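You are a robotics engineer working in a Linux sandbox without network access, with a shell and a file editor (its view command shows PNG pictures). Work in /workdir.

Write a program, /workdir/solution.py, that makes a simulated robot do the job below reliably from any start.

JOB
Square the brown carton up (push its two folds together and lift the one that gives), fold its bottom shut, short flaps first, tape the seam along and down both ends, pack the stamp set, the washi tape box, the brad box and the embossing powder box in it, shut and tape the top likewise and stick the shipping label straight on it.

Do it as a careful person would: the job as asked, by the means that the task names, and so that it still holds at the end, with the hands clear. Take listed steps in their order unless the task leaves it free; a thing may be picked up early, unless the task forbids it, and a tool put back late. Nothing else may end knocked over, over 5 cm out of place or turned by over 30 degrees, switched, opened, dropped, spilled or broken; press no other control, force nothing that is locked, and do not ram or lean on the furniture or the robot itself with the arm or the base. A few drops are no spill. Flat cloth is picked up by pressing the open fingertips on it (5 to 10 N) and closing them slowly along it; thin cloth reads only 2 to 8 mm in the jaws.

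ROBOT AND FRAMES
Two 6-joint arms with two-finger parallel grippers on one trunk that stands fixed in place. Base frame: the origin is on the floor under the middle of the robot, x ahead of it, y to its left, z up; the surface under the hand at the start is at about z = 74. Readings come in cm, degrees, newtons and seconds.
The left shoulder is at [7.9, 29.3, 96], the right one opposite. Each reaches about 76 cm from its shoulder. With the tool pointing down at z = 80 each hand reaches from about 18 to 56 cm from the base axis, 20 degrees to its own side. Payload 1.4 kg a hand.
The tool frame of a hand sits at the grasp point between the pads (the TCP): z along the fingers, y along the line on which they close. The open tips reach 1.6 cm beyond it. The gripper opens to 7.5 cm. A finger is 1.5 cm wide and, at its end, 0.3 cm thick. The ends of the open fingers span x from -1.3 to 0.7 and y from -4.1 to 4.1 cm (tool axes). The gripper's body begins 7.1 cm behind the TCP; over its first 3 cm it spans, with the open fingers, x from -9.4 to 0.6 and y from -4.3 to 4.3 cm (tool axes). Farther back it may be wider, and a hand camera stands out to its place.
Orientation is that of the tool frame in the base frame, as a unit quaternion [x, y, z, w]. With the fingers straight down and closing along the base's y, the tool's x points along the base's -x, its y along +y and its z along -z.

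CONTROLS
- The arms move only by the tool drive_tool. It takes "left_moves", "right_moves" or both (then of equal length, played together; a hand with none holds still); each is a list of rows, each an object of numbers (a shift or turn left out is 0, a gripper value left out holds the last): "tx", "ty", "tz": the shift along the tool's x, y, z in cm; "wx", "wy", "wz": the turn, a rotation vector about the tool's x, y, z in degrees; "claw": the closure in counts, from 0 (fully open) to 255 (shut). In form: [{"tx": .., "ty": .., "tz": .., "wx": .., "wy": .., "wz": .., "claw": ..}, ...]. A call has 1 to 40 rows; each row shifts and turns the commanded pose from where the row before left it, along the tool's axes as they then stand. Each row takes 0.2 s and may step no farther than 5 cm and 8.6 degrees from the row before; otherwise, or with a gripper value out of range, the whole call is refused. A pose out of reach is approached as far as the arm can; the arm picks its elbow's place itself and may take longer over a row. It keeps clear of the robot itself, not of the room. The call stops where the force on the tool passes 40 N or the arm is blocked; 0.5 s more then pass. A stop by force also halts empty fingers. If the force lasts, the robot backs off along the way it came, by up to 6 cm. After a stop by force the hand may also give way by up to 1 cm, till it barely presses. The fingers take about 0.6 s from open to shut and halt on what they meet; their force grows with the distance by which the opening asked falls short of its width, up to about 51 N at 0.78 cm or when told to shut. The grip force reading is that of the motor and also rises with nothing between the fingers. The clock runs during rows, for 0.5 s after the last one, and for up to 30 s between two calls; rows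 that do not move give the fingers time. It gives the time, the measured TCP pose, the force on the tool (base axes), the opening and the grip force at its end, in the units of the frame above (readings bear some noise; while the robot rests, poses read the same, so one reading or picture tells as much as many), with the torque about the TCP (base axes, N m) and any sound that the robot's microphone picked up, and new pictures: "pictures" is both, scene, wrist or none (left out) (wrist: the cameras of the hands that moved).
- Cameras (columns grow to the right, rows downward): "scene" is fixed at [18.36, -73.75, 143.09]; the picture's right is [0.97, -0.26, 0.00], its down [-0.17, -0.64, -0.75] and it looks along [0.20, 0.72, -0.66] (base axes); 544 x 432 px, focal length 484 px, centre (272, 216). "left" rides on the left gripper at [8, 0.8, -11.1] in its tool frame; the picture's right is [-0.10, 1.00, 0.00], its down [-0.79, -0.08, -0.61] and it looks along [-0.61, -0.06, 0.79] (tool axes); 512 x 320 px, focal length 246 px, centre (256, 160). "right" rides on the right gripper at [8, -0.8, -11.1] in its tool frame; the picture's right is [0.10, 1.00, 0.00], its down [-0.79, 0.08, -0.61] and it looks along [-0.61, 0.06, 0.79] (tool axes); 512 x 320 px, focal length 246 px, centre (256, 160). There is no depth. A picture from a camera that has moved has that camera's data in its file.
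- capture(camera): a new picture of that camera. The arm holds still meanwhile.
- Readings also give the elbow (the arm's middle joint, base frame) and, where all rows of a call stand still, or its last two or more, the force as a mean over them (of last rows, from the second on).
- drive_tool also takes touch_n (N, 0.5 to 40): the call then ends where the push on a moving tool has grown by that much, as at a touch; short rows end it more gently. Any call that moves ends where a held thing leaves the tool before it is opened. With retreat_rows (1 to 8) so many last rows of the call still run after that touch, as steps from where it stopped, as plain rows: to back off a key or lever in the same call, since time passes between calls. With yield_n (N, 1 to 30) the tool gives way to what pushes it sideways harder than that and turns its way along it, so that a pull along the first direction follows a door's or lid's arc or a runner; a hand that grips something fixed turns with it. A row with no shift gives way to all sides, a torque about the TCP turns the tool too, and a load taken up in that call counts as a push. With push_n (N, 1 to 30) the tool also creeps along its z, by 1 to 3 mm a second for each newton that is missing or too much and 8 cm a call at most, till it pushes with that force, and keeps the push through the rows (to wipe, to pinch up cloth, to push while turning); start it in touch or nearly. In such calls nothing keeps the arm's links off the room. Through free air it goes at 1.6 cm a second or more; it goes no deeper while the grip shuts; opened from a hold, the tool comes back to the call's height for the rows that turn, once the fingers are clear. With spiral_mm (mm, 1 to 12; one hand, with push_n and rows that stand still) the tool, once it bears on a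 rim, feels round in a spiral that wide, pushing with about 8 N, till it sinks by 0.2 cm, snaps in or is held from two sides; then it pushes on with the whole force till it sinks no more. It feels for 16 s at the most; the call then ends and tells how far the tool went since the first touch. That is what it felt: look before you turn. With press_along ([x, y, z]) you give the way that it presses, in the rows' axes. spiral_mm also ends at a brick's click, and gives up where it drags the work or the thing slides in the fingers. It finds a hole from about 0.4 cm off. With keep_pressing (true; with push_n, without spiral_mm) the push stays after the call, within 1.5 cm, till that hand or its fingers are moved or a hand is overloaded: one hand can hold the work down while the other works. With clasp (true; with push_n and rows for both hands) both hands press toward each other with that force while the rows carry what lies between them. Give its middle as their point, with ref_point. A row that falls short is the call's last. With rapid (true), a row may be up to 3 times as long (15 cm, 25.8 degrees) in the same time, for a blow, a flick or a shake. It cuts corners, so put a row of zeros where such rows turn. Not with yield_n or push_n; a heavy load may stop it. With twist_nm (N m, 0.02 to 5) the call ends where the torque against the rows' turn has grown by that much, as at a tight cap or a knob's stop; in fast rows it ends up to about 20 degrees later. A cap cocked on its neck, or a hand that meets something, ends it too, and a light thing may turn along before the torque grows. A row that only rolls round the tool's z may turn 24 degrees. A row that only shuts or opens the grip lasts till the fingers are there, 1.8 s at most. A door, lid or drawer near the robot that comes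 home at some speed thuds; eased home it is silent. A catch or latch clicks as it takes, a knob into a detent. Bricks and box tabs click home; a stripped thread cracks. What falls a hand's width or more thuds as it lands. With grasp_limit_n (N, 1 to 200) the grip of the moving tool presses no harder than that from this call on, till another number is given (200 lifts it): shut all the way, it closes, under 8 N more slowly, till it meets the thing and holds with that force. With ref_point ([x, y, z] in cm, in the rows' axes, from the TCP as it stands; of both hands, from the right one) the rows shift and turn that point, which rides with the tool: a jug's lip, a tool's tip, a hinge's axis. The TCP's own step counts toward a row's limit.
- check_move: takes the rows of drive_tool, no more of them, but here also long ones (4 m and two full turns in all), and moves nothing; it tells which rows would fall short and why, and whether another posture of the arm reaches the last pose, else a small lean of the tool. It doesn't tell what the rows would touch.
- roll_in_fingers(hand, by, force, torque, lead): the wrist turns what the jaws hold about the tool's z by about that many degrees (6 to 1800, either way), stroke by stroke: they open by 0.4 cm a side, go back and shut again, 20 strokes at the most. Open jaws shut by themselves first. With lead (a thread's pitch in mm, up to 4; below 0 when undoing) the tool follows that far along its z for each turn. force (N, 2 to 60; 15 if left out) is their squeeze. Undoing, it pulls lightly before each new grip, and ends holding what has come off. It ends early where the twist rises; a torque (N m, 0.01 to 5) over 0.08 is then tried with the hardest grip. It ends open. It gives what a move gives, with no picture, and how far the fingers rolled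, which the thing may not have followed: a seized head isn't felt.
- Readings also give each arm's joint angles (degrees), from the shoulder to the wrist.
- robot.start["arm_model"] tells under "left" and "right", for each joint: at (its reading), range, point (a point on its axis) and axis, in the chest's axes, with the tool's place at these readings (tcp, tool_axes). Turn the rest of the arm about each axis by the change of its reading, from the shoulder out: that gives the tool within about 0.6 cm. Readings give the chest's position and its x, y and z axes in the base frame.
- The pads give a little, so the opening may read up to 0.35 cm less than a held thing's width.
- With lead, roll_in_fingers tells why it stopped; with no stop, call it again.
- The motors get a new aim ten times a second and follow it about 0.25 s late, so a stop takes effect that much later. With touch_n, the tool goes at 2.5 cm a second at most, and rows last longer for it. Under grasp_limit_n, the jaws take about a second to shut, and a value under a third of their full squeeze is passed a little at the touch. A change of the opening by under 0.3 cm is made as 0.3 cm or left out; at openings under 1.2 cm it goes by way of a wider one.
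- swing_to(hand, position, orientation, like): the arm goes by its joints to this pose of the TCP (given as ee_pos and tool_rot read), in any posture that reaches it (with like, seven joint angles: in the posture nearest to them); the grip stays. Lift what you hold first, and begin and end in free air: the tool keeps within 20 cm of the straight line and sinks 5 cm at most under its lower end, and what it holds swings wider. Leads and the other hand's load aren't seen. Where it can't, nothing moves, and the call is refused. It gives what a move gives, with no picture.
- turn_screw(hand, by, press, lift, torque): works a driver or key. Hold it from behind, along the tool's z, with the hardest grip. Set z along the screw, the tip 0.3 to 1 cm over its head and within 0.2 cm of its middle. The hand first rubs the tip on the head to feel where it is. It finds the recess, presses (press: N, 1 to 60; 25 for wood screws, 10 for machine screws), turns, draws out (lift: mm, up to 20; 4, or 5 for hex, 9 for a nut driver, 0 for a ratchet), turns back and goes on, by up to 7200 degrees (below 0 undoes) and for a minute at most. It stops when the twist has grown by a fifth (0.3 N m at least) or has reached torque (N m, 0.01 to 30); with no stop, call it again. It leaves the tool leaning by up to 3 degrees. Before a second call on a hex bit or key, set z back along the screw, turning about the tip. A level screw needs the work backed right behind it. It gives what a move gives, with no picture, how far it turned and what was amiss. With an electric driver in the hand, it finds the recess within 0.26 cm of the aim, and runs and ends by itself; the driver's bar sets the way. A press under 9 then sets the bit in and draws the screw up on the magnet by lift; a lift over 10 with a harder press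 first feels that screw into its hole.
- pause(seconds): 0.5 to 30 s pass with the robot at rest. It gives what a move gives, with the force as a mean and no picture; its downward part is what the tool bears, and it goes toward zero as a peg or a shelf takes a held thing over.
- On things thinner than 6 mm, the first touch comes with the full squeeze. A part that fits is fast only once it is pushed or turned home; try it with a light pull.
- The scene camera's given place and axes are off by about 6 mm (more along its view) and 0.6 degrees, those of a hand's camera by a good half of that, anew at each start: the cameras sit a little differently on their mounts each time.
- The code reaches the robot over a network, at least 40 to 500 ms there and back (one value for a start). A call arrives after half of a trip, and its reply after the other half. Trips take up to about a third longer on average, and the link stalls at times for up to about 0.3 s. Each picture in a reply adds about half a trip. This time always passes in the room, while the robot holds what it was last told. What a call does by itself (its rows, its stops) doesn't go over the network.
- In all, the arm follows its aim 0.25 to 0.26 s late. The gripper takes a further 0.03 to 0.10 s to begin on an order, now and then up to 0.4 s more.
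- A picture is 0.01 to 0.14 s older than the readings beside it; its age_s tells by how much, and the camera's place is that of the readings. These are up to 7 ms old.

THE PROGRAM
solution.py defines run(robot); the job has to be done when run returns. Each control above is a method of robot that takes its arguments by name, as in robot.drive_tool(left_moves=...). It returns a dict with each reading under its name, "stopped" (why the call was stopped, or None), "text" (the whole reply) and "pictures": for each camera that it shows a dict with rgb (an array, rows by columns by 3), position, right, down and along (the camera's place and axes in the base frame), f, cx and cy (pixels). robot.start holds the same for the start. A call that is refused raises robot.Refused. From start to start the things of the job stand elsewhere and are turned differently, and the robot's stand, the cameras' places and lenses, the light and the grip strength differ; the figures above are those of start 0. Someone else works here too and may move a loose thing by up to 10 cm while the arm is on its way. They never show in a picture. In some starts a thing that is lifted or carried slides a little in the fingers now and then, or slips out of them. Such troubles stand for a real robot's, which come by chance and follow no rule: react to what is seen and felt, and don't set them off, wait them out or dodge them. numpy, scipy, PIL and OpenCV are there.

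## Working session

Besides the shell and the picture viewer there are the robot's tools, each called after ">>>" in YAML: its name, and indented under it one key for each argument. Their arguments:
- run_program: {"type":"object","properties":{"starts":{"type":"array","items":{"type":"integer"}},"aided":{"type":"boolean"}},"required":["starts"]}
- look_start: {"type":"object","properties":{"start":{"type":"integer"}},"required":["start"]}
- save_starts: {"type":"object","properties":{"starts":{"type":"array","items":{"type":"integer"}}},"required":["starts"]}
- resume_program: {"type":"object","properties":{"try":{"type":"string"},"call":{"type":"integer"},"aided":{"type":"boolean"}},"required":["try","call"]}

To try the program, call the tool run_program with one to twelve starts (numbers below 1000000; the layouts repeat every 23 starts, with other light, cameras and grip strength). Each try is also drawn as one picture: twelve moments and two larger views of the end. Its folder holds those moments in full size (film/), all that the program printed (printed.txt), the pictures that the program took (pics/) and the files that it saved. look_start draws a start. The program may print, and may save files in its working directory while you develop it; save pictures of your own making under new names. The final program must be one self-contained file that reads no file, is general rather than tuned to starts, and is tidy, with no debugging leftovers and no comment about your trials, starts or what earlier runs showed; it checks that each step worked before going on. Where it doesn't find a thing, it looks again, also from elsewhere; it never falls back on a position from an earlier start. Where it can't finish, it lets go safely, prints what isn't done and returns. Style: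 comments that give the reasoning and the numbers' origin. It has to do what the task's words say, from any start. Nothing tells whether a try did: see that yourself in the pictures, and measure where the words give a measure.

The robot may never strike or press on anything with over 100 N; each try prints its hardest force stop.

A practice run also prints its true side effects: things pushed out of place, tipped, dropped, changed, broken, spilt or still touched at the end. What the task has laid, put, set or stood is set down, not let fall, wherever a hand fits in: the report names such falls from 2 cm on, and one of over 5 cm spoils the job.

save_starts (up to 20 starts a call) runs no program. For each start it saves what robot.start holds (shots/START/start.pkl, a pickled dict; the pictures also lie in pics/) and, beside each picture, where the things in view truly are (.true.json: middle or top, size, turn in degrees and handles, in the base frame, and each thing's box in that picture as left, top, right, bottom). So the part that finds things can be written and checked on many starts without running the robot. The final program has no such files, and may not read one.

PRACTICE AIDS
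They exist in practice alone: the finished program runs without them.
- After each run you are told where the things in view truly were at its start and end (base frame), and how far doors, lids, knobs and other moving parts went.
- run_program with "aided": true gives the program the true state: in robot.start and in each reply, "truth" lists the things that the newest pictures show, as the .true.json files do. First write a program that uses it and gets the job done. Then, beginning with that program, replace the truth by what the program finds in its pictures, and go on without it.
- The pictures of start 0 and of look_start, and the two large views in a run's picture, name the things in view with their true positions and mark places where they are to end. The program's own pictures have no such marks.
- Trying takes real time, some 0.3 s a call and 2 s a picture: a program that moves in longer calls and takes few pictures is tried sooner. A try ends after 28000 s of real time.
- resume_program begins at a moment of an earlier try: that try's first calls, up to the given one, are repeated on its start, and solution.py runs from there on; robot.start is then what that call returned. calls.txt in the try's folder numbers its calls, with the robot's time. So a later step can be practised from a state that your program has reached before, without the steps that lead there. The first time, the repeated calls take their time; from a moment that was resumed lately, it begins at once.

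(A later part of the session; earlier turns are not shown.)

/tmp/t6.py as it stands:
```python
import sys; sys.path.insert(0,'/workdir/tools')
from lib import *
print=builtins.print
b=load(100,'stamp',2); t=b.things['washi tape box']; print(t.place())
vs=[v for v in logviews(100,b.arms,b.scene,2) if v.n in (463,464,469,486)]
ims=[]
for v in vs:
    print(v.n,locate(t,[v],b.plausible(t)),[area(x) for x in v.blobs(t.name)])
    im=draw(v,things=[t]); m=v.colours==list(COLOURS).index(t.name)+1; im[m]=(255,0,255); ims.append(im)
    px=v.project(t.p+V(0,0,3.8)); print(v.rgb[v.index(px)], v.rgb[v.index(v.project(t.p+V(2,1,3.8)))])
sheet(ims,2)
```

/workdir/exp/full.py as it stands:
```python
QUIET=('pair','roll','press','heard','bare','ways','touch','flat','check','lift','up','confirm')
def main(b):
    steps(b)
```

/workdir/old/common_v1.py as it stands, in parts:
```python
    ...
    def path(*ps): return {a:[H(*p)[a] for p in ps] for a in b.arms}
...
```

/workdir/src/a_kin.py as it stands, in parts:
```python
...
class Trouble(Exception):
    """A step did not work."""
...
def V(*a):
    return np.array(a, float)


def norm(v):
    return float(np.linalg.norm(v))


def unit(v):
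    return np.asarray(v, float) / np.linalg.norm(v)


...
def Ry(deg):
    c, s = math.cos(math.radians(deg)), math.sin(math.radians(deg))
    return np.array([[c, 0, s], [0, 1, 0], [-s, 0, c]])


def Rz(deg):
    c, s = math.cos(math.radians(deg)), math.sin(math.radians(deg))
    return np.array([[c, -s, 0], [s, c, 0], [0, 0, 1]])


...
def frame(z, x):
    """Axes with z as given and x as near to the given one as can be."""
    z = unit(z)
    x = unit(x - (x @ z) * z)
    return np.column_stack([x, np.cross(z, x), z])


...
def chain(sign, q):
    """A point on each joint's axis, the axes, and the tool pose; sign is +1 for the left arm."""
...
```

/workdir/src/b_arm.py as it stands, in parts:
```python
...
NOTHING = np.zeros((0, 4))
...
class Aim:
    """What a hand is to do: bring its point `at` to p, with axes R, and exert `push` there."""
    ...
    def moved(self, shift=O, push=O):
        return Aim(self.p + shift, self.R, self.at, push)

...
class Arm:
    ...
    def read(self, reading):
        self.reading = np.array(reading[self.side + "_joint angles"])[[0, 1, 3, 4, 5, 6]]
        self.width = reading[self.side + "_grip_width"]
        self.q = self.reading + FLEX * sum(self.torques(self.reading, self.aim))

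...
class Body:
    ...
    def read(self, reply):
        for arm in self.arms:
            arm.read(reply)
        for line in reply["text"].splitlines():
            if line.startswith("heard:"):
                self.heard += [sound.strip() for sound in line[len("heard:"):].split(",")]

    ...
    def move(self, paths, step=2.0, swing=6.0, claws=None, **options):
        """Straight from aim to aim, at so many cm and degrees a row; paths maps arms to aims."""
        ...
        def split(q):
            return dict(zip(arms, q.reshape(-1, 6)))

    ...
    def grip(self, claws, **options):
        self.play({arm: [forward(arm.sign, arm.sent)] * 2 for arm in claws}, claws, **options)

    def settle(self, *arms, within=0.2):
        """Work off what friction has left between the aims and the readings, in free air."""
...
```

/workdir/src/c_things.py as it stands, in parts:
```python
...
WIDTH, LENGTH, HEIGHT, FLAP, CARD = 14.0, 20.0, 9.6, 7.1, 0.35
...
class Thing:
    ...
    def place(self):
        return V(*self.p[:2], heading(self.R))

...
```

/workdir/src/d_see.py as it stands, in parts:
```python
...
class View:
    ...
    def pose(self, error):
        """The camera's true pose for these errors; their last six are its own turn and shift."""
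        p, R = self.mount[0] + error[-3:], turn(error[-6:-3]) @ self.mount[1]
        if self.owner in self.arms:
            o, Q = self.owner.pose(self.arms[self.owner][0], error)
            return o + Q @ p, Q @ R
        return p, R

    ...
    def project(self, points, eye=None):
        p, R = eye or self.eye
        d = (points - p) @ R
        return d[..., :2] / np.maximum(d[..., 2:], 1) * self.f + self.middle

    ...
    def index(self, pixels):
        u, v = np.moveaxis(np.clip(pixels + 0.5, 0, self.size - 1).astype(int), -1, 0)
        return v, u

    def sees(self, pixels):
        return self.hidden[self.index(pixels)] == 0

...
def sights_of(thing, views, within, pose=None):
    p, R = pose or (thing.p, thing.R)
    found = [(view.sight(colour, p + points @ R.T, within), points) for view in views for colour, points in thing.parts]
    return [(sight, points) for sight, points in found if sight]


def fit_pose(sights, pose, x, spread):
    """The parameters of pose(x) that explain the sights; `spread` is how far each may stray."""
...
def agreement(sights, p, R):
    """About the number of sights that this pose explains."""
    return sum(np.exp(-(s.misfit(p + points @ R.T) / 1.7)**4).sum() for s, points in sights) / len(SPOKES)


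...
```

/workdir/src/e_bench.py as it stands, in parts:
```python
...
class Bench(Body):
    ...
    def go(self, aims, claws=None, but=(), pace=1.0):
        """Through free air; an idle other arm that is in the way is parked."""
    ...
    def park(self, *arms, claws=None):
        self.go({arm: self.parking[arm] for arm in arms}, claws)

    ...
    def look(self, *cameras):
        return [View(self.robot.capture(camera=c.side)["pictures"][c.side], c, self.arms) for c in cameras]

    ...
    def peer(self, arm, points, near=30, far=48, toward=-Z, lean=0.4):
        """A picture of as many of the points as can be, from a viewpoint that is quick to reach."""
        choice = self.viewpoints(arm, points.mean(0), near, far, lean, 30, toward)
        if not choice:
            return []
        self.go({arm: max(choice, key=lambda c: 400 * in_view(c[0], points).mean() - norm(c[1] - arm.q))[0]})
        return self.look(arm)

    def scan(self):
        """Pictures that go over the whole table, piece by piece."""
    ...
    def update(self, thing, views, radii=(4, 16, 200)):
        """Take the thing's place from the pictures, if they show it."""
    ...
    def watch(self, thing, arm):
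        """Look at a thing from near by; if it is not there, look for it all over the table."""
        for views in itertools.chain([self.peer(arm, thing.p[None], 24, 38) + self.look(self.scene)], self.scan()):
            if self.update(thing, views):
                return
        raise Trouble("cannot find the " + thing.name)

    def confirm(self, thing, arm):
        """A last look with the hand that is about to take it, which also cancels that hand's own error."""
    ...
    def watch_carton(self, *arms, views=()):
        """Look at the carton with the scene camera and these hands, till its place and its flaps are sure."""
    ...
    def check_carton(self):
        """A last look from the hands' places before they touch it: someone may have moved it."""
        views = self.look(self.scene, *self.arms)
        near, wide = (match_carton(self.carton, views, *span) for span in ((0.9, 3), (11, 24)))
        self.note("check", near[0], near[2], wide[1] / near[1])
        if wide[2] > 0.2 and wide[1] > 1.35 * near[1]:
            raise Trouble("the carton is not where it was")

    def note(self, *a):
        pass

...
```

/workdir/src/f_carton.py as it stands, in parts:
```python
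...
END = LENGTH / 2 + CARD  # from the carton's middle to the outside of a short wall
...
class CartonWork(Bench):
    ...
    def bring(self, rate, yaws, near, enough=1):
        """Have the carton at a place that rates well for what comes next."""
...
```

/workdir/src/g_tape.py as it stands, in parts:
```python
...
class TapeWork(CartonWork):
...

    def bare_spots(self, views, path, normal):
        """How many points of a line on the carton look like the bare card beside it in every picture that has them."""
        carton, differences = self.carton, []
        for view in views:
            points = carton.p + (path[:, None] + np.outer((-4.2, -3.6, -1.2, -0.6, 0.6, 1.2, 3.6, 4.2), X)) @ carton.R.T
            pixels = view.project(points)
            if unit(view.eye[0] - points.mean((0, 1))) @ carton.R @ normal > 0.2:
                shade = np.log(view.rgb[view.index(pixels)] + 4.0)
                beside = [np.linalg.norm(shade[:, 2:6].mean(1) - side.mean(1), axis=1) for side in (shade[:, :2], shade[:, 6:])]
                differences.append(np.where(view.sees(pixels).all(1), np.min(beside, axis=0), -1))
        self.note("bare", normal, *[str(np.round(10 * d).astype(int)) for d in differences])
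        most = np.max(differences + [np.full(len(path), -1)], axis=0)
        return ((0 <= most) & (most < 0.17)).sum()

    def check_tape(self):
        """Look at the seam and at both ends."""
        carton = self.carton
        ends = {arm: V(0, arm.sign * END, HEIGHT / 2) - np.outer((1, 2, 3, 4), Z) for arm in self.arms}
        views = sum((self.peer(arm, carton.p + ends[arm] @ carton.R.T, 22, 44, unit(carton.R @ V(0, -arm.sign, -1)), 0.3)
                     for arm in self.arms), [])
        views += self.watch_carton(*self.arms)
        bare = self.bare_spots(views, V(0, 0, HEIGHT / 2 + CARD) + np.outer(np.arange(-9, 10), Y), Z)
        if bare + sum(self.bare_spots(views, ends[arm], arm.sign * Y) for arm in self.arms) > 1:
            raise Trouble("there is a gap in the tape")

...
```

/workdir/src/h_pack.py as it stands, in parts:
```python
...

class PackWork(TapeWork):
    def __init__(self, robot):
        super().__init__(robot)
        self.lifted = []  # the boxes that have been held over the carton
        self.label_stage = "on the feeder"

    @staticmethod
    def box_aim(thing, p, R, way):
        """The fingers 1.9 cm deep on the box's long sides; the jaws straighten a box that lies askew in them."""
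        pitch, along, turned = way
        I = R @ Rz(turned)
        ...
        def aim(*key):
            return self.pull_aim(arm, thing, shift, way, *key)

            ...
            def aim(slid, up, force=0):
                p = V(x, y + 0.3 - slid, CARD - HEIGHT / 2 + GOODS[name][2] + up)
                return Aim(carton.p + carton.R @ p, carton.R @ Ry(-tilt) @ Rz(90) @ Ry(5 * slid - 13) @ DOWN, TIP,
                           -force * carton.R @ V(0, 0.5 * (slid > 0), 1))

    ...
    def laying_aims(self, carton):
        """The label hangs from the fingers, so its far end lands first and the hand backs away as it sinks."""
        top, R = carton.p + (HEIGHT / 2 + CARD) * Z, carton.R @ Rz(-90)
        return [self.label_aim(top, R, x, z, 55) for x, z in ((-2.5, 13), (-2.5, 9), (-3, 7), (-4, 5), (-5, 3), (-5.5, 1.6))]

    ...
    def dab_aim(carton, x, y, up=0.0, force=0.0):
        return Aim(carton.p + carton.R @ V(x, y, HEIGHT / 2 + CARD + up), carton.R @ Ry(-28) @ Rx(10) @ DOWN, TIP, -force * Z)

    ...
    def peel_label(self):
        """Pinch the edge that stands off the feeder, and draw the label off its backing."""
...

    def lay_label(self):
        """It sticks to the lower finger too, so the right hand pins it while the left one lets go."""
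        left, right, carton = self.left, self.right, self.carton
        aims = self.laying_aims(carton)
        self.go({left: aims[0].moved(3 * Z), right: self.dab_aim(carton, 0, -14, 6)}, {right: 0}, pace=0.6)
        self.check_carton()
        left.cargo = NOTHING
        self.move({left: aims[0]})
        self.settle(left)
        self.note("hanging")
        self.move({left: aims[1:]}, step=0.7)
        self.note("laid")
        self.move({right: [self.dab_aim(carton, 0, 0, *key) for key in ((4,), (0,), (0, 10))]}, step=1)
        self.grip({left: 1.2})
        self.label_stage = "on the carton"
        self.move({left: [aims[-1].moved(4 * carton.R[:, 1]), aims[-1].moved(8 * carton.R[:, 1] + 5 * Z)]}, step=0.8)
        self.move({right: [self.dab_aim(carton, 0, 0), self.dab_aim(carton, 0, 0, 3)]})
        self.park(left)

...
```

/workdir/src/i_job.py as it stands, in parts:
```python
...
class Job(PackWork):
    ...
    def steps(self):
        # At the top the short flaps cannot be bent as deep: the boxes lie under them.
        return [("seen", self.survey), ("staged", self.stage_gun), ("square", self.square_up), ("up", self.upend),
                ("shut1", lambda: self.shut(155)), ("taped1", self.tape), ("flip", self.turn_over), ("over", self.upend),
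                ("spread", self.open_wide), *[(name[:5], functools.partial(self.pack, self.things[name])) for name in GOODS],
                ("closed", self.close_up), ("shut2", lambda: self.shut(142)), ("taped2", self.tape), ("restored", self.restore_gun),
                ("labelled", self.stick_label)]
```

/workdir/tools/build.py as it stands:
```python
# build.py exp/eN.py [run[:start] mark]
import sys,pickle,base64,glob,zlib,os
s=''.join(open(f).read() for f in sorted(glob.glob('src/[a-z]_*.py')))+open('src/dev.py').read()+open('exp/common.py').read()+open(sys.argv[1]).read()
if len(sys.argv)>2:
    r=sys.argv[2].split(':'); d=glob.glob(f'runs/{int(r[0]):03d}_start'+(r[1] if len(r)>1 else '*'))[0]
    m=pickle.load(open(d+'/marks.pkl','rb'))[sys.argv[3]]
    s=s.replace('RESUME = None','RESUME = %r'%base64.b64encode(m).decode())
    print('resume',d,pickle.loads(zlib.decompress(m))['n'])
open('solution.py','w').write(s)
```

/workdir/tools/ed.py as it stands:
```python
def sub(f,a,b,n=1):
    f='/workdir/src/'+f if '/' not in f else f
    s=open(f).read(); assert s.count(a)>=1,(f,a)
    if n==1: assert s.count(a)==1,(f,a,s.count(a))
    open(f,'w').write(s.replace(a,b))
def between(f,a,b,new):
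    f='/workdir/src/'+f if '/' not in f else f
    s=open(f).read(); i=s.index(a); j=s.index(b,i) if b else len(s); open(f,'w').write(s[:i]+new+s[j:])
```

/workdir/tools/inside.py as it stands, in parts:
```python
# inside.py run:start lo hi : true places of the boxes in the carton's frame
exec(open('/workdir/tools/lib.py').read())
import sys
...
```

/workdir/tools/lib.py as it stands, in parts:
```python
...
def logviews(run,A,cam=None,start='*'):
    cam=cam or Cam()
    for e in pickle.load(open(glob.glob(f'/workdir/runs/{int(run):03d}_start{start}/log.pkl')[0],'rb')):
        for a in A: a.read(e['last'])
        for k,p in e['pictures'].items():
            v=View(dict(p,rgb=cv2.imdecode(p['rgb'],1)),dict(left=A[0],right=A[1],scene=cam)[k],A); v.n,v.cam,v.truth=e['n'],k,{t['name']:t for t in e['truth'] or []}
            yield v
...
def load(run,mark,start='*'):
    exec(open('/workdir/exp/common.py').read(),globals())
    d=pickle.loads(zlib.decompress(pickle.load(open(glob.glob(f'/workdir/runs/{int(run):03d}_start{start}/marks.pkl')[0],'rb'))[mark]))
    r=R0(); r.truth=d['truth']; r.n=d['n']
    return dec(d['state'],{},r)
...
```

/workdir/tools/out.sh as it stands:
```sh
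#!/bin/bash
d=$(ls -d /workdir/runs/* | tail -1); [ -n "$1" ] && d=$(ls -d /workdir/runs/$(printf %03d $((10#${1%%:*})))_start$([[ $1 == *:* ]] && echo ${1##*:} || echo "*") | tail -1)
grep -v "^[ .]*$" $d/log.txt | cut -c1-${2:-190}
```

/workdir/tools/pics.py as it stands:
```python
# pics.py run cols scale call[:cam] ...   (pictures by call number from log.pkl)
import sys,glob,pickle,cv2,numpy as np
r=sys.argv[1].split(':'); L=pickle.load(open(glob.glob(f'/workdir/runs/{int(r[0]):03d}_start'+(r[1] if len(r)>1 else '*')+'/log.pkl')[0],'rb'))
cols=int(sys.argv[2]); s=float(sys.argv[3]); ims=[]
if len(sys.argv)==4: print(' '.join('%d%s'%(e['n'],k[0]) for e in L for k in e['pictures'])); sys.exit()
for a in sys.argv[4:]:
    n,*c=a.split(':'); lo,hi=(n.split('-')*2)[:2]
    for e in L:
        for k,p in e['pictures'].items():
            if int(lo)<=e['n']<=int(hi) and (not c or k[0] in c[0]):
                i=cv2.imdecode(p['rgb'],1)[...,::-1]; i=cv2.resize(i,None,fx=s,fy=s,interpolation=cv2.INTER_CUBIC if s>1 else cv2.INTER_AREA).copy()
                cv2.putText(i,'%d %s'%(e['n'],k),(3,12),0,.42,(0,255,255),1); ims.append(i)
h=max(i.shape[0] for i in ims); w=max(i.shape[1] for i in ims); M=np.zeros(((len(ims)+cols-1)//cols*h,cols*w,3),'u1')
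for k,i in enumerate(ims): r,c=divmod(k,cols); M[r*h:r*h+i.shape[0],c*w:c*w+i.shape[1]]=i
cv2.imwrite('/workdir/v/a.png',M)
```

View /workdir/v/a.png

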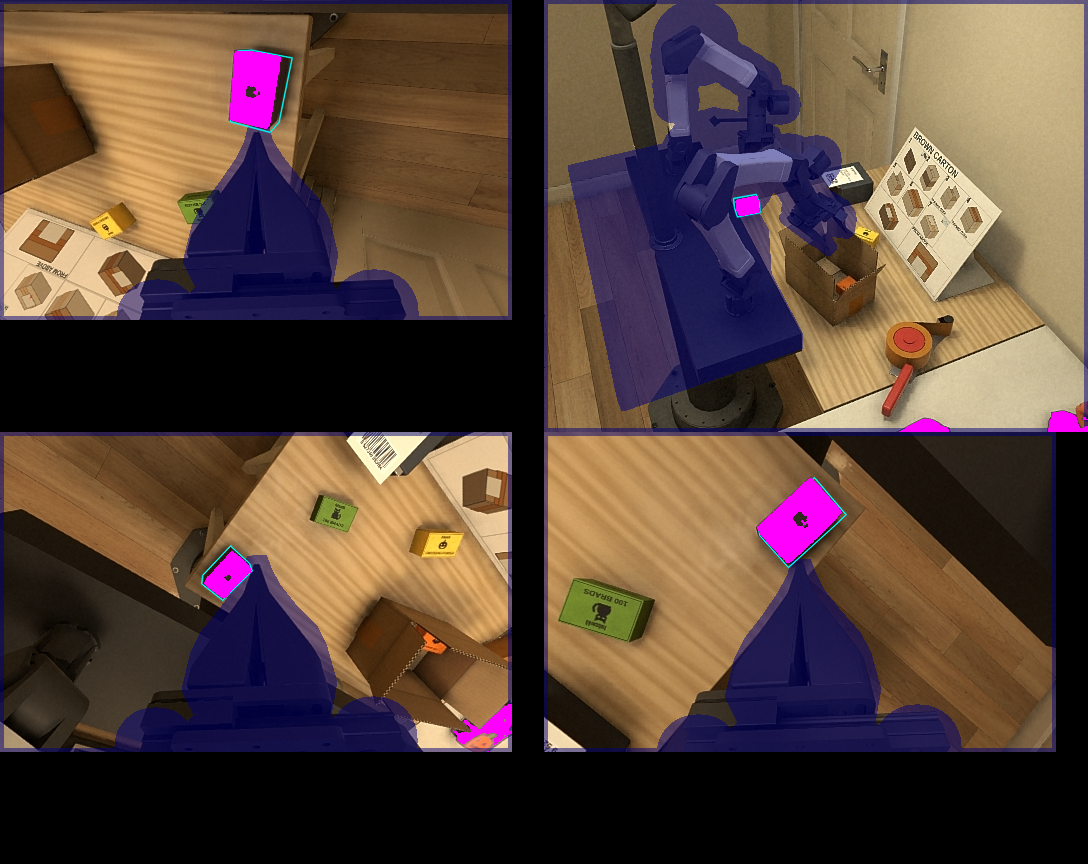

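```bash
cd /workdir && cat >> /tmp/t6.py <<'E'
v=vs[0]
for u,w in ((285,70),(283,90),(280,110),(278,120),(296,80)): c=v.rgb[w-1:w+2,u-1:u+2].mean((0,1)); l=np.log(c+4); print(c,l[0]-l[1],l[2]-l[1])
v=vs[2]
for u,w in ((243,150),(232,160),(225,163)): c=v.rgb[w-1:w+2,u-1:u+2].mean((0,1)); l=np.log(c+4); print(c,l[0]-l[1],l[2]-l[1])
E
python /tmp/t6.py | tail -8
```

```text
[40.78 25.   18.  ] 0.4344161546239893 -0.2762533766281581
[43.33 28.56 16.11] 0.3742667372523032 -0.4816755777512416
[47.44 33.89 21.33] 0.30584457680271715 -0.4025368483290759
[111.22  85.56  59.33] 0.25200346572289956 -0.3464473816780327
[130.56 100.89  68.44] 0.24907557740759145 -0.37008160421884817
[162.11 123.89  87.67] 0.26149507710290454 -0.33300302238720114
[142.44 106.    81.56] 0.28616577193381687 -0.25131442828090655
[104.67  67.78  84.33] 0.414710166252215 0.20754261087172932
```

```bash
cd /workdir && python - <<'E'
exec(open('tools/ed.py').read())
between('e_bench.py','    def watch(self, thing, arm):','    def confirm(','''    def watch(self, thing, arm):
        """Look at a thing from near by, from more sides if its faces are in shadow, and then all over the table."""
        views = []
        for more in itertools.chain((self.peer(arm, thing.p[None], 24, 38, lean=lean) for lean in (0.4, 0.15, 0.5)), self.scan()):
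            views = views[-1:] + more
            if self.update(thing, views + self.look(self.scene)):
                return
        raise Trouble("cannot find the " + thing.name)

''')
E
cat > /tmp/t7.py <<'E'
import sys; sys.path.insert(0,'/workdir/tools')
from lib import *
import lib
print=builtins.print
def stats(c,views,path,normal):
    out=[]
    for view in views:
        points = c.p + (path[:, None] + np.outer((-4.2, -3.6, -1.2, -0.6, 0.6, 1.2, 3.6, 4.2), X)) @ c.R.T
        pixels = view.project(points); k=unit(view.eye[0] - points.mean((0, 1))) @ c.R @ normal
        if k > 0.2 and view.sees(pixels).all():
            shade = np.log(cv2.GaussianBlur(view.rgb,(0,0),0.8)[view.index(pixels)] + 4.0)
            d=[shade[:,2:6].mean(1)-s.mean(1) for s in (shade[:,:2],shade[:,6:])]
            rg=np.min([x[:,0]-x[:,1] for x in d],0); rb=np.min([x[:,0]-x[:,2] for x in d],0); nn=np.min([np.linalg.norm(x,axis=1) for x in d],0)
            out.append('%.1f rg%s rb%s'%(k,np.round(100*rg).astype(int),np.round(100*rb).astype(int)))
    return out
for d in sorted(glob.glob('/workdir/runs/09[0-9]_*')+glob.glob('/workdir/runs/100_*')):
    try: M=pickle.load(open(d+'/marks.pkl','rb'))
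    except Exception: continue
    run,s=d.split('/')[-1].split('_start')
    for mark in ('shut1','taped1','taped2'):
        if mark not in M: continue
        try: b=load(run,mark,s)
        except Exception as e: continue
        n=b.robot.n; c=b.carton
        vs=[v for v in logviews(run,b.arms,b.scene,s) if n-(8 if mark!='shut1' else 4)<=v.n<=n]
        for sg in (1,-1):
            o=stats(c,vs,V(0, sg * END, HEIGHT / 2) - np.outer((1, 2, 3, 4), Z),sg*Y)
            if o: print(run,s,mark,sg,' | '.join(o).replace('  ',' ').replace('[ ','['))
E
python /tmp/t7.py
```

```text
097 13 shut1 1 0.2 rg[-2 -2 -1 0] rb[-4 -2 -3 3]
097 13 shut1 -1 0.4 rg[-1 -1 0 0] rb[-3 -1 0 2]
097 13 taped1 1 0.9 rg[27 20 25 22] rb[119 102 109 100] | 0.6 rg[18 18 17 18] rb[72 62 63 61]
097 13 taped1 -1 0.3 rg[14 14 11 12] rb[26 26 24 18]
097 15 shut1 1 0.3 rg[-2 -1 0 1] rb[0 -4 5 -2] | 0.7 rg[-5 -6 0 -2] rb[-5 -4 -4 -3]
097 2 shut1 1 0.2 rg[0 -1 -1 0] rb[-2 2 2 1]
097 2 shut1 -1 0.5 rg[-2 -1 -2 -1] rb[1 -1 -8 -1]
100 13 shut1 1 0.5 rg[1 0 2 0] rb[-1 -2 -1 5]
100 13 shut1 -1 0.5 rg[-1 0 0 0] rb[0 -1 1 0]
100 13 taped1 1 0.8 rg[23 20 21 22] rb[96 92 94 90]
100 15 shut1 1 0.7 rg[-3 2 0 -3] rb[-8 -4 4 -4]
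100 15 taped1 1 0.8 rg[24 21 21 23] rb[117 106 108 104] | 0.3 rg[13 12 10 9] rb[38 32 25 22]
100 15 taped1 -1 0.4 rg[12 12 12 12] rb[37 31 30 33]
100 2 shut1 1 0.2 rg[2 0 -1 0] rb[9 -2 -1 1]
100 2 shut1 -1 0.5 rg[1 -2 -2 1] rb[4 1 -4 1]
100 2 taped1 1 0.9 rg[23 24 22 22] rb[125 121 116 122] | 0.3 rg[11 11 10 9] rb[25 28 22 22]
100 2 taped1 -1 0.2 rg[9 9 9 8] rb[23 20 18 18] | 0.2 rg[8 3 4 8] rb[20 -6 9 31]
100 2 taped2 1 0.8 rg[19 18 17 17] rb[75 64 66 64] | 0.4 rg[15 14 13 13] rb[50 39 40 35]
100 2 taped2 -1 0.4 rg[17 8 12 11] rb[42 19 22 24] | 0.2 rg[11 9 7 7] rb[33 24 16 16]
100 5 shut1 1 0.4 rg[1 0 2 1] rb[0 0 7 0]
100 5 shut1 -1 0.3 rg[-3 0 -1 -2] rb[-6 -2 -2 -3]
100 5 taped1 1 0.8 rg[24 22 20 23] rb[122 109 109 117] | 0.4 rg[11 9 10 8] rb[35 24 25 24] | 0.6 rg[19 17 20 20] rb[86 77 65 78]
100 5 taped2 1 0.6 rg[15 16 14 15] rb[50 52 40 45] | 0.6 rg[16 15 15 15] rb[56 51 50 50]
```

```bash
cd /workdir && python - <<'E'
exec(open('tools/ed.py').read())
between('g_tape.py','    def bare_spots(','    def check_tape(','''    def bare_spots(self, views, path, normal):
        """How many points of a line on the carton are no redder than the card beside it in any picture that has them.

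        Seen at a slant, the tape still raises red against green by 7 %; bare card differs by 2 %.
        """
        carton, most = self.carton, np.full(len(path), np.nan)
        for view in views:
            points = carton.p + (path[:, None] + np.outer((-4.2, -3.6, -1.2, -0.6, 0.6, 1.2, 3.6, 4.2), X)) @ carton.R.T
            pixels = view.project(points)
            if unit(view.eye[0] - points.mean((0, 1))) @ carton.R @ normal > 0.2:
                red = np.log(cv2.GaussianBlur(view.rgb, (0, 0), 0.8)[view.index(pixels)] + 4.0) @ V(1, -1, 0)
                redder = red[:, 2:6].mean(1) - np.maximum(red[:, :2].mean(1), red[:, 6:].mean(1))
                most = np.fmax(most, np.where(view.sees(pixels).all(1), redder, np.nan))
        self.note("bare", normal, 100 * most)
        return (most < 0.04).sum()

''')
E
tools/out.sh 100:5 170 | awk '/MARK|Trying|>>|recover|pull|relay|slot|slid|gun|drag|peel|hang|laid/' | grep -v "rip'\]$" | tail -32; python tools/pics.py 100:5 3 1 | tr ' ' '\n' | tail -22 | xargs; sed -n '1,/^class Carton/p' src/c_things.py
```

```text
   real 267 s cpu 71 MARK shut1 300 t 622.1
#336 gun -1.9 2.4 3 lateral error -0.56
   >>#363 ['heard: snap']
   real 169 s cpu 29 MARK taped1 379 t 822.0
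   real 0 s cpu 0 MARK flip 379 t 822.0
   real 125 s cpu 42 MARK over 449 t 978.5
   real 69 s cpu 25 MARK spread 482 t 1052.2
#483 relay stamp [41.5 -5.4 6.9] 100 8 (right ((0 0 0) 4.0) ([41.8 -6.5 -60.0] 180)) 2.2 
#516 slot stamp [0.2 -0.5 1.0] 
   real 44 s cpu 7 MARK stamp 519 t 1124.6
#538 slot washi [-0.0 0.1 -0.0] 
   real 29 s cpu 4 MARK washi 541 t 1163.3
#544 relay brad  [60.7 -11.6 -56.7] 0 0 None -inf 
#544 pull brad  [60.7 -11.6 -56.7] ([-6.0 0.0 0.0] right (25 0 90)) 3.0 
#556 relay brad  [49.7 -7.6 -86.0] 151 8 (right ((0 0 15) 3.1) ([49.3 -6.5 -60.0] 0)) 3.4 
#590 slot brad  [-0.1 -0.3 0.9] 
   real 52 s cpu 7 MARK brad  593 t 1243.6
#596 relay embos [52.3 6.2 -9.1] 297 8 (left ((-30 0 0) 3.5) ([44.3 3.5 -60.0] 0)) 4.0 
#639 slot embos [-0.2 0.1 0.0] 
   real 52 s cpu 8 MARK embos 642 t 1328.7
#650 slid [-0.0 0.2 0.3] 
#658 slid [-0.1 -0.0 0.2] 
   real 25 s cpu 6 MARK closed 659 t 1362.0
   real 219 s cpu 63 MARK shut2 786 t 1623.6
#825 gun 0.5 1.9 3 lateral error 0.12
   >>#855 ['heard: snap']
   real 118 s cpu 29 MARK taped2 871 t 1834.1
   real 13 s cpu 1 MARK restored 891 t 1868.0
#909 peeled 0.04 
#917 hanging 
#921 laid 
   real 40 s cpu 3 MARK labelled 932 t 1954.3
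873r 874s 876r 887r 888s 890r 891s 893l 894s 896l 907s 908l 909r 911s 912l 913r 915s 916l 917r 919s 920l 921r


# -------------------------------------------------------------------- things

# Sizes in cm of the four boxes, in the order in which they are packed.
GOODS = {"stamp set": (7.8, 4.8, 3.0), "washi tape box": (7.2, 4.6, 3.8), "brad box": (6.4, 4.2, 2.4),
         "embossing powder box": (6.8, 4.4, 3.4)}
# The tape gun's frame: x from the handle to the roller, y to the blade's side, z along the roll's axle.
ROLL, ROLLER, GUN_HEIGHT = V(3.8, 0.9, 0), V(14.15, -5.05, 0), 2.9
LABEL_HEIGHT = 7.5
# The carton between its creases: width, length, height; its flaps' reach and the card's thickness.
WIDTH, LENGTH, HEIGHT, FLAP, CARD = 14.0, 20.0, 9.6, 7.1, 0.35


def ring(centre, radius):
    angles = np.arange(0, 360, 15)
    return centre + radius * np.c_[cos(angles), sin(angles), 0 * angles]


class Thing:
    """A rigid thing: its pose, the convex one-coloured parts it is seen by, and the boxes it fills."""

    def __init__(self, name, height, parts, solids):
        self.name, self.height, self.parts, self.solids = name, height, parts, solids
        self.p = self.R = None

    def on_table(self, x):
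        return V(x[0], x[1], TABLE + self.height), Rz(x[2])

    def place(self):
        return V(*self.p[:2], heading(self.R))

    def boxes(self):
        return [Box(self.p + self.R @ V(*centre), self.R, size) for centre, size in self.solids]


def make_things():
    things = [Thing(name, size[2] / 2, [(name, CUBE * size)], [(O, size)]) for name, size in GOODS.items()]
    handle = V(-8.65, -1.85, -0.1) + CUBE * (12.7, 2.05, 3.35)
    things.append(Thing("tape gun", GUN_HEIGHT, [("red", ring(ROLL + 2.65 * Z, 3.75)), ("red", handle)],
                        [((-8.7, -1.8, 0), (13, 2.3, 3.6)), (ROLL, (9.8, 9.8, 5.6)), ((12, -3, 0), (6.5, 6, 5.6))]))
    things.append(Thing("label", LABEL_HEIGHT, [("white", CUBE * (11.4, 7.6, 0))],
                        [(O, (11.4, 7.6, 0.2)), ((2.6, 0, -3.8), (11.8, 12, 7.5))]))
    return {thing.name: thing for thing in things}


def cut_up(start, side):
    """A straight edge as pieces of about 2 cm."""
    cuts = start + np.linspace(0.03, 0.97, round(norm(side) / 2) + 1)[:, None] * side
    return list(zip(cuts, cuts[1:]))


class Carton:
```

```bash
cd /workdir && python tools/pics.py 100:5 4 0.75 896-921
```

```text
(no output)
```

View /workdir/v/a.png

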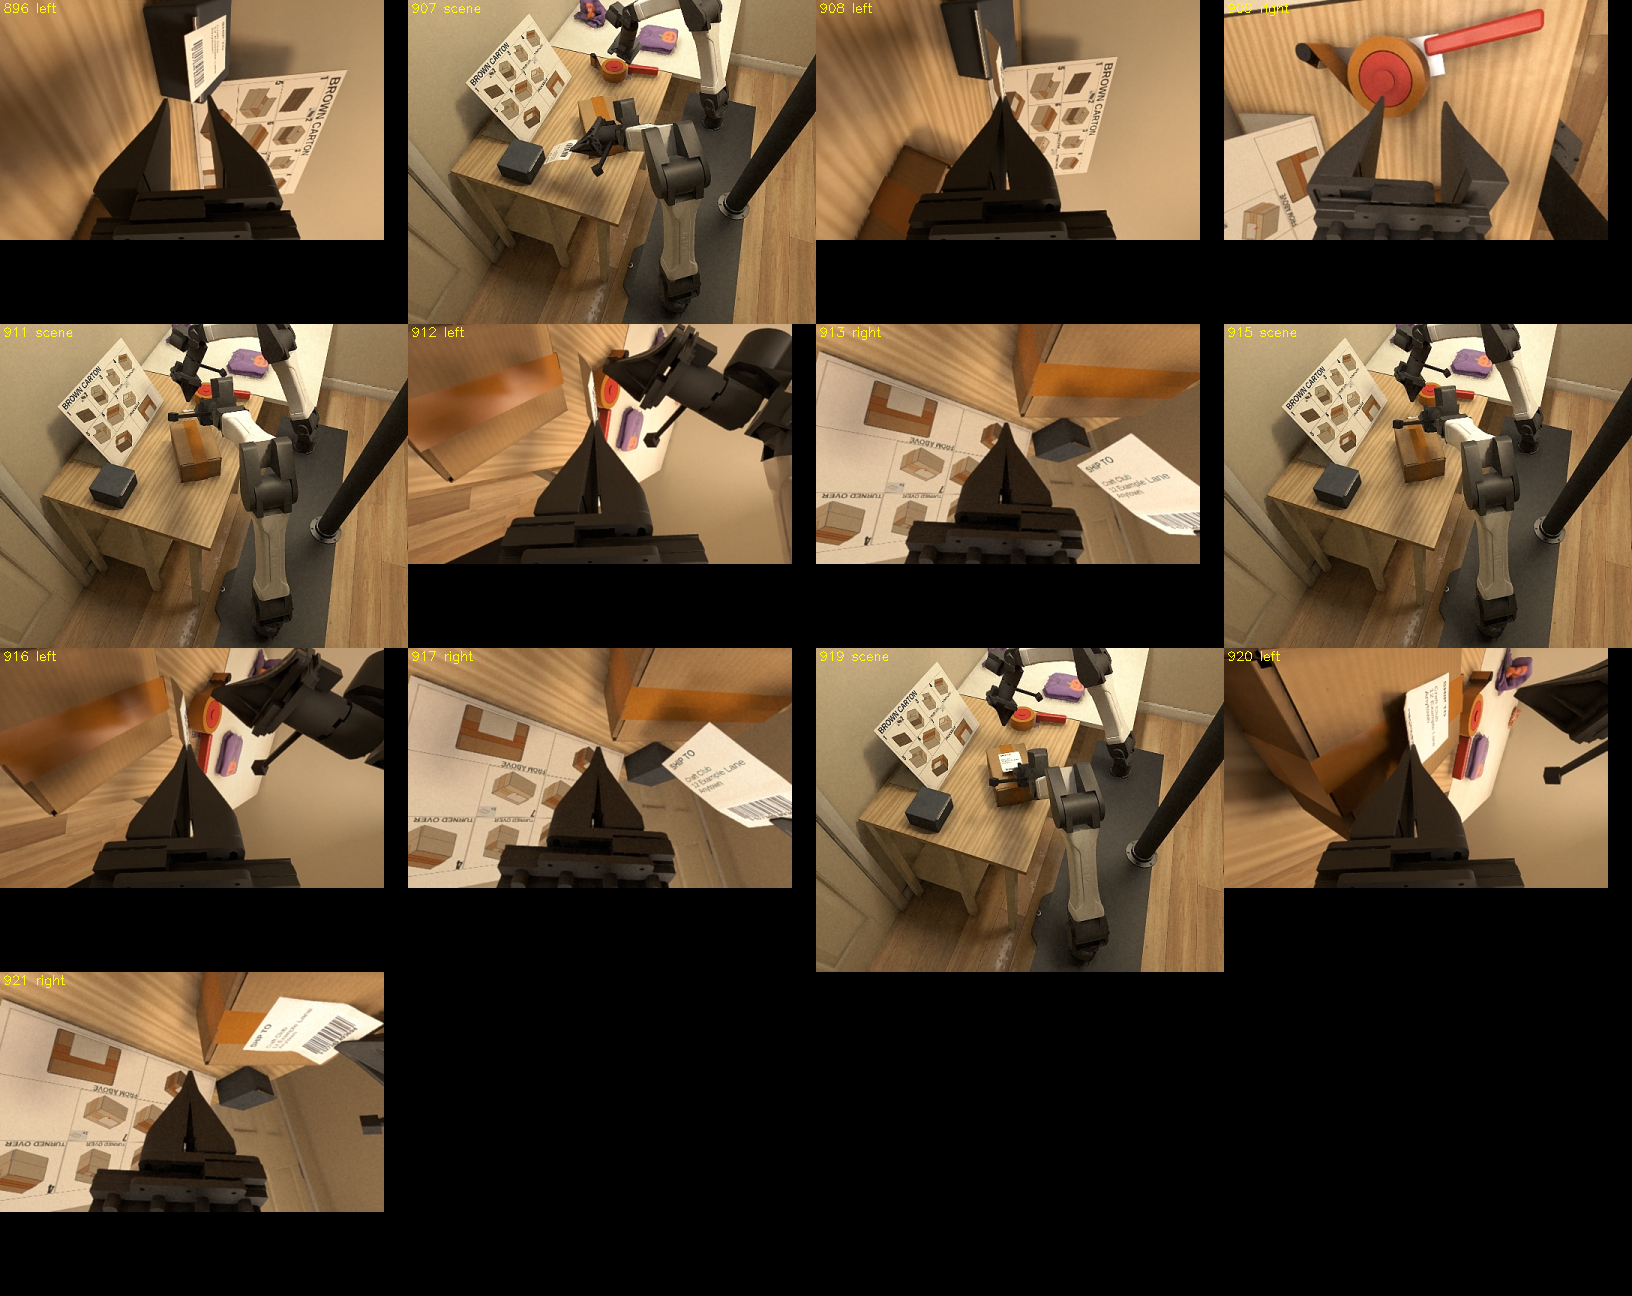

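```bash
cd /workdir && sed -n '/^def fit_pose/,/^def agreement/p' src/d_see.py && python - <<'E'
exec(open('tools/ed.py').read())
between('h_pack.py','    def lay_label(self):',None,'''    def find_label(self, pose, spread):
        """How far the label is off where it should be, by the right hand's camera; pose(offsets) gives its place."""
        label, (p, R), views = self.label, pose(O), []
        for _ in range(3):
            views += self.peer(self.right, p + label.parts[0][1] @ R.T, 22, 38, unit(-R[:, 2] - Z), 0.3)
            x = O
            for within in (5, 2):
                sights = sights_of(label, views, within, pose(x))
                x = fit_pose(sights, pose, x, spread)
            self.note("label", x, agreement(sights, *pose(x)), len(views))
            if agreement(sights, *pose(x)) > 0.4:
                return x
        return None

    def lay_label(self):
        """It sticks to the lower finger too, so the right hand pins it while the left one lets go."""
        left, right, carton = self.left, self.right, self.carton
        aims = self.laying_aims(carton)
        self.go({left: aims[0].moved(3 * Z)}, pace=0.6)
        p, R = left.pose()

        def hanging(x):
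            axes = R @ frame(Y, Z) @ Rz(x[0]) @ Ry(DROOP + x[2])
            return p + R @ V(x[1], 0, 1) + 4.8 * axes[:, 0], axes

        off = self.find_label(hanging, V(15, 1.5, 15))
        if off is None and self.update(self.label, self.peer(right, self.label.p[None], 24, 55) + self.look(self.scene), [4]):
            self.label_stage, left.cargo = "on the feeder", NOTHING
            raise Trouble("the label has not come off")
        if off is not None and abs(off[0]) > 3:  # it has turned in the fingers
            aims = [Aim(aim.p + aim.R[:, 2], aim.R @ Ry(-off[0]), V(off[1], 0, 1)) for aim in aims]
        self.go({right: self.dab_aim(carton, 0, -14, 6)}, {right: 0})
        self.check_carton()
        left.cargo = NOTHING
        self.move({left: aims[0]})
        self.settle(left)
        self.move({left: aims[1:]}, step=0.7)
        self.label_stage = "laid"
        self.move({right: [self.dab_aim(carton, 0, 0, *key) for key in ((4,), (0,), (0, 10))]}, step=1)
        self.grip({left: 1.2})
        self.move({left: [aims[-1].moved(4 * carton.R[:, 1]), aims[-1].moved(8 * carton.R[:, 1] + 5 * Z)]}, step=0.8)
        self.move({right: [self.dab_aim(carton, 0, 0), self.dab_aim(carton, 0, 0, 3)]})
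        self.park(left)

    def stick_label(self):
        if self.label_stage == "on the feeder":
            self.bring(self.rate_labelling, (25, 15, 35), V(40, -14))
            self.peel_label()
        self.watched or self.watch_carton(self.right)
        if self.label_stage == "in the hand":
            self.lay_label()
        # Wiping would drag the carton along, so the label is dabbed down.
        self.go({self.right: self.dab_aim(self.carton, 0, 0, 3)}, {self.right: 0})
        for x, y in ((0, 4.3), (2.3, 4.3), (2.3, -4.3), (-2.3, -4.3), (-2.3, 4.3)):
            self.move({self.right: [self.dab_aim(self.carton, x, y, *key) for key in ((3,), (0,), (0, 7), (0,), (3,))]}, step=1.5)
        self.watch_carton(self.right)
        top, R = self.carton.p + (HEIGHT / 2 + CARD) * Z, self.carton.R @ Rz(90)
        off = self.find_label(lambda x: (top + R @ V(x[1], x[2], 0), R @ Rz(x[0])), V(20, 3, 3))
        if off is None or abs(off[0]) > 10:
            raise Trouble("the label does not lie straight on the carton")
''')
sub('h_pack.py','''

class PackWork(''','''DROOP = 14  # degrees by which the label hangs below the fingers' line


class PackWork(''')
E
sed -n '/^def frame/,/^def /p' src/a_kin.py; sed -n 1,16p src/h_pack.py; cat > exp/e2.py <<'E'
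QUIET=('pair',)
def main(b):
    steps(b)
E
python tools/build.py exp/e2.py 100:5 restored
```

```text
def fit_pose(sights, pose, x, spread):
    """The parameters of pose(x) that explain the sights; `spread` is how far each may stray."""
    def misfits(y):
        p, R = pose(y)
        return np.concatenate([s.misfit(p + points @ R.T) for s, points in sights] + [2 * (y - x) / spread])

    return least_squares(misfits, x, ftol=1e-4).x


def agreement(sights, p, R):
def frame(z, x):
    """Axes with z as given and x as near to the given one as can be."""
    z = unit(z)
    x = unit(x - (x @ z) * z)
    return np.column_stack([x, np.cross(z, x), z])


CUBE = np.array(list(itertools.product((-0.5, 0.5), repeat=3)))


class Box:
    def __init__(self, centre, R, size):
        self.centre, self.R, self.size = np.asarray(centre, float), R, np.asarray(size, float)

    def corners(self):
        return self.centre + (CUBE * self.size) @ self.R.T

    def distance(self, points):
        """Signed distance of the points from the box."""
        d = np.abs((points - self.centre) @ self.R) - self.size / 2
        return np.linalg.norm(np.maximum(d, 0), axis=-1) + np.minimum(d.max(-1), 0)


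# ---------------------------------------------------------------- kinematics

# Link lengths and joint ranges are those of robot.start["arm_model"]; its third joint is fixed.
UPPER, FORE, FORE_UP, WRIST, HAND, TIP_OFF = 26.4, 24.5, 6.0, 7.4, 16.63, 4.4
Q_LOW, Q_HIGH = V(-148, -88, 2, -88, 2, -118), V(173, 118, 175, 88, 178, 118)
DOWN = np.diag([-1.0, 1.0, -1.0])  # fingers down, camera toward the robot


def shoulder(sign):


# --------------------------------------------------------------------- packing

# For each box: its place in the carton with the hand's lean to the robot, and the grip (pitch, and how far off its
# middle). These leave the most room between the hand, the walls and the boxes before it, and keep the wrist's motor
# off the far long flap. The low boxes go under one short flap and the other end stays empty, so both can bend deep.
SLOTS = dict(zip(GOODS, (((3.2, -5.6, 18), (10, 2)), ((-2.6, 2.4, -8), (-6, -1.6)),
                         ((-2.4, -6.3, 0), (12, 1.6)), ((3.3, 2.8, 15), (-3, -2.1)))))
DROOP = 14  # degrees by which the label hangs below the fingers' line


class PackWork(TapeWork):
    def __init__(self, robot):
        super().__init__(robot)
        self.lifted = []  # the boxes that have been held over the carton
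resume runs/100_start5 891
```

```bash
cd /workdir && grep -n "def \|class " tools/world.py | head -50; cat > /tmp/t8.py <<'E'
import sys; sys.path.insert(0,'/workdir/tools')
from lib import *
print=builtins.print
b=load(100,'restored',5)
for v in logviews(100,b.arms,b.scene,5):
    if v.n not in (913,917): continue
    p,R=b.left.pose()
    def hanging(x):
        axes = R @ frame(Y, Z) @ Rz(x[0]) @ Ry(DROOP + x[2])
        return p + R @ V(x[1], 0, 1) + 4.8 * axes[:, 0], axes
    x=O
    for within in (5,2):
        s=sights_of(b.label,[v],within,hanging(x)); x=fit_pose(s,hanging,x,V(15,1.5,15))
    print(v.n,x,agreement(s,*hanging(x)),len(s))
E
python /tmp/t8.py
```

```text
5:def fmt(a):
13:class Rb:
14:    def pause(s,**k): pass
15:class FV:
16:    def shows(s,*a): return V(1)
17:def print(*a,**k):
20:class Dry(Job):
21:    def note(s,*a):
23:    def survey(s):
32:    def look(s,*c): s.pics+=len(c); return []
33:    def watch(s,t,arm): s.peer(arm,t.p[None],24,38)
34:    def watch_carton(s,*arms,views=()):
38:    def pause(s,t): pass
39:    def measure_flaps(s): s.know_carton(); return s.carton.flaps[0,::2],s.carton.flaps[0,1::2]
40:    def in_carton(s,t): return True
41:    def bare_spots(s,*a): return 0
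42:    def look(s,*c): s.pics+=len(c); return [FV()] if traceback.extract_stack()[-2].name=='peel_label' else []
43:    def roll(s,*keys,step=.5):
48:    def check_carton(s): s.pics+=3
49:    def confirm(s,t,a): s.expect=HANDLE_WIDTH if t is s.gun else 0 if t is s.label else t.solids[0][1][1]
50:    def measure_gun(s,v): pass
51:    def drag(s,g): s.out.append('drag '+fmt(g)); Job.drag(s,g)
52:    def play(s,poses,claws=None,**k):
62:def mk(n):
66:def empty():
70:def grid(f,yaws,xs=range(50,29,-2),ys=range(-2,-31,-2)):
74:def go(n):
913 [-1.64  0.13 -4.34] 0.5572964704214559 1
917 [-1.43  0.04 -4.84] 0.5885288525018512 1
```

```bash
cd /workdir && python - <<'E'
exec(open('tools/ed.py').read())
sub('h_pack.py','DROOP = 14','DROOP = 10')
sub('h_pack.py','> 0.4:\n                return x','> 0.33:\n                return x')
sub('/workdir/tools/world.py','    def check_carton(s)','''    def find_label(s,pose,spread):
        p,R=pose(O); n=s.pics; s.peer(s.right, p + s.label.parts[0][1] @ R.T, 22, 38, unit(-R[:, 2] - Z), 0.3)
        if s.pics==n: s.out.append('NO LABEL VIEW')
        return O
    def check_carton(s)''')
E
export OMP_NUM_THREADS=1 OPENBLAS_NUM_THREADS=1; SHOW=none python tools/world.py 13,4 | cut -c1-250; python tools/build.py exp/full.py
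```

```text
13 ok 39s calls 499 rows 4518 pics 145 | !!room -2.1 lay_label.go.travel
4 ok 33s calls 497 rows 4566 pics 144 | 
```

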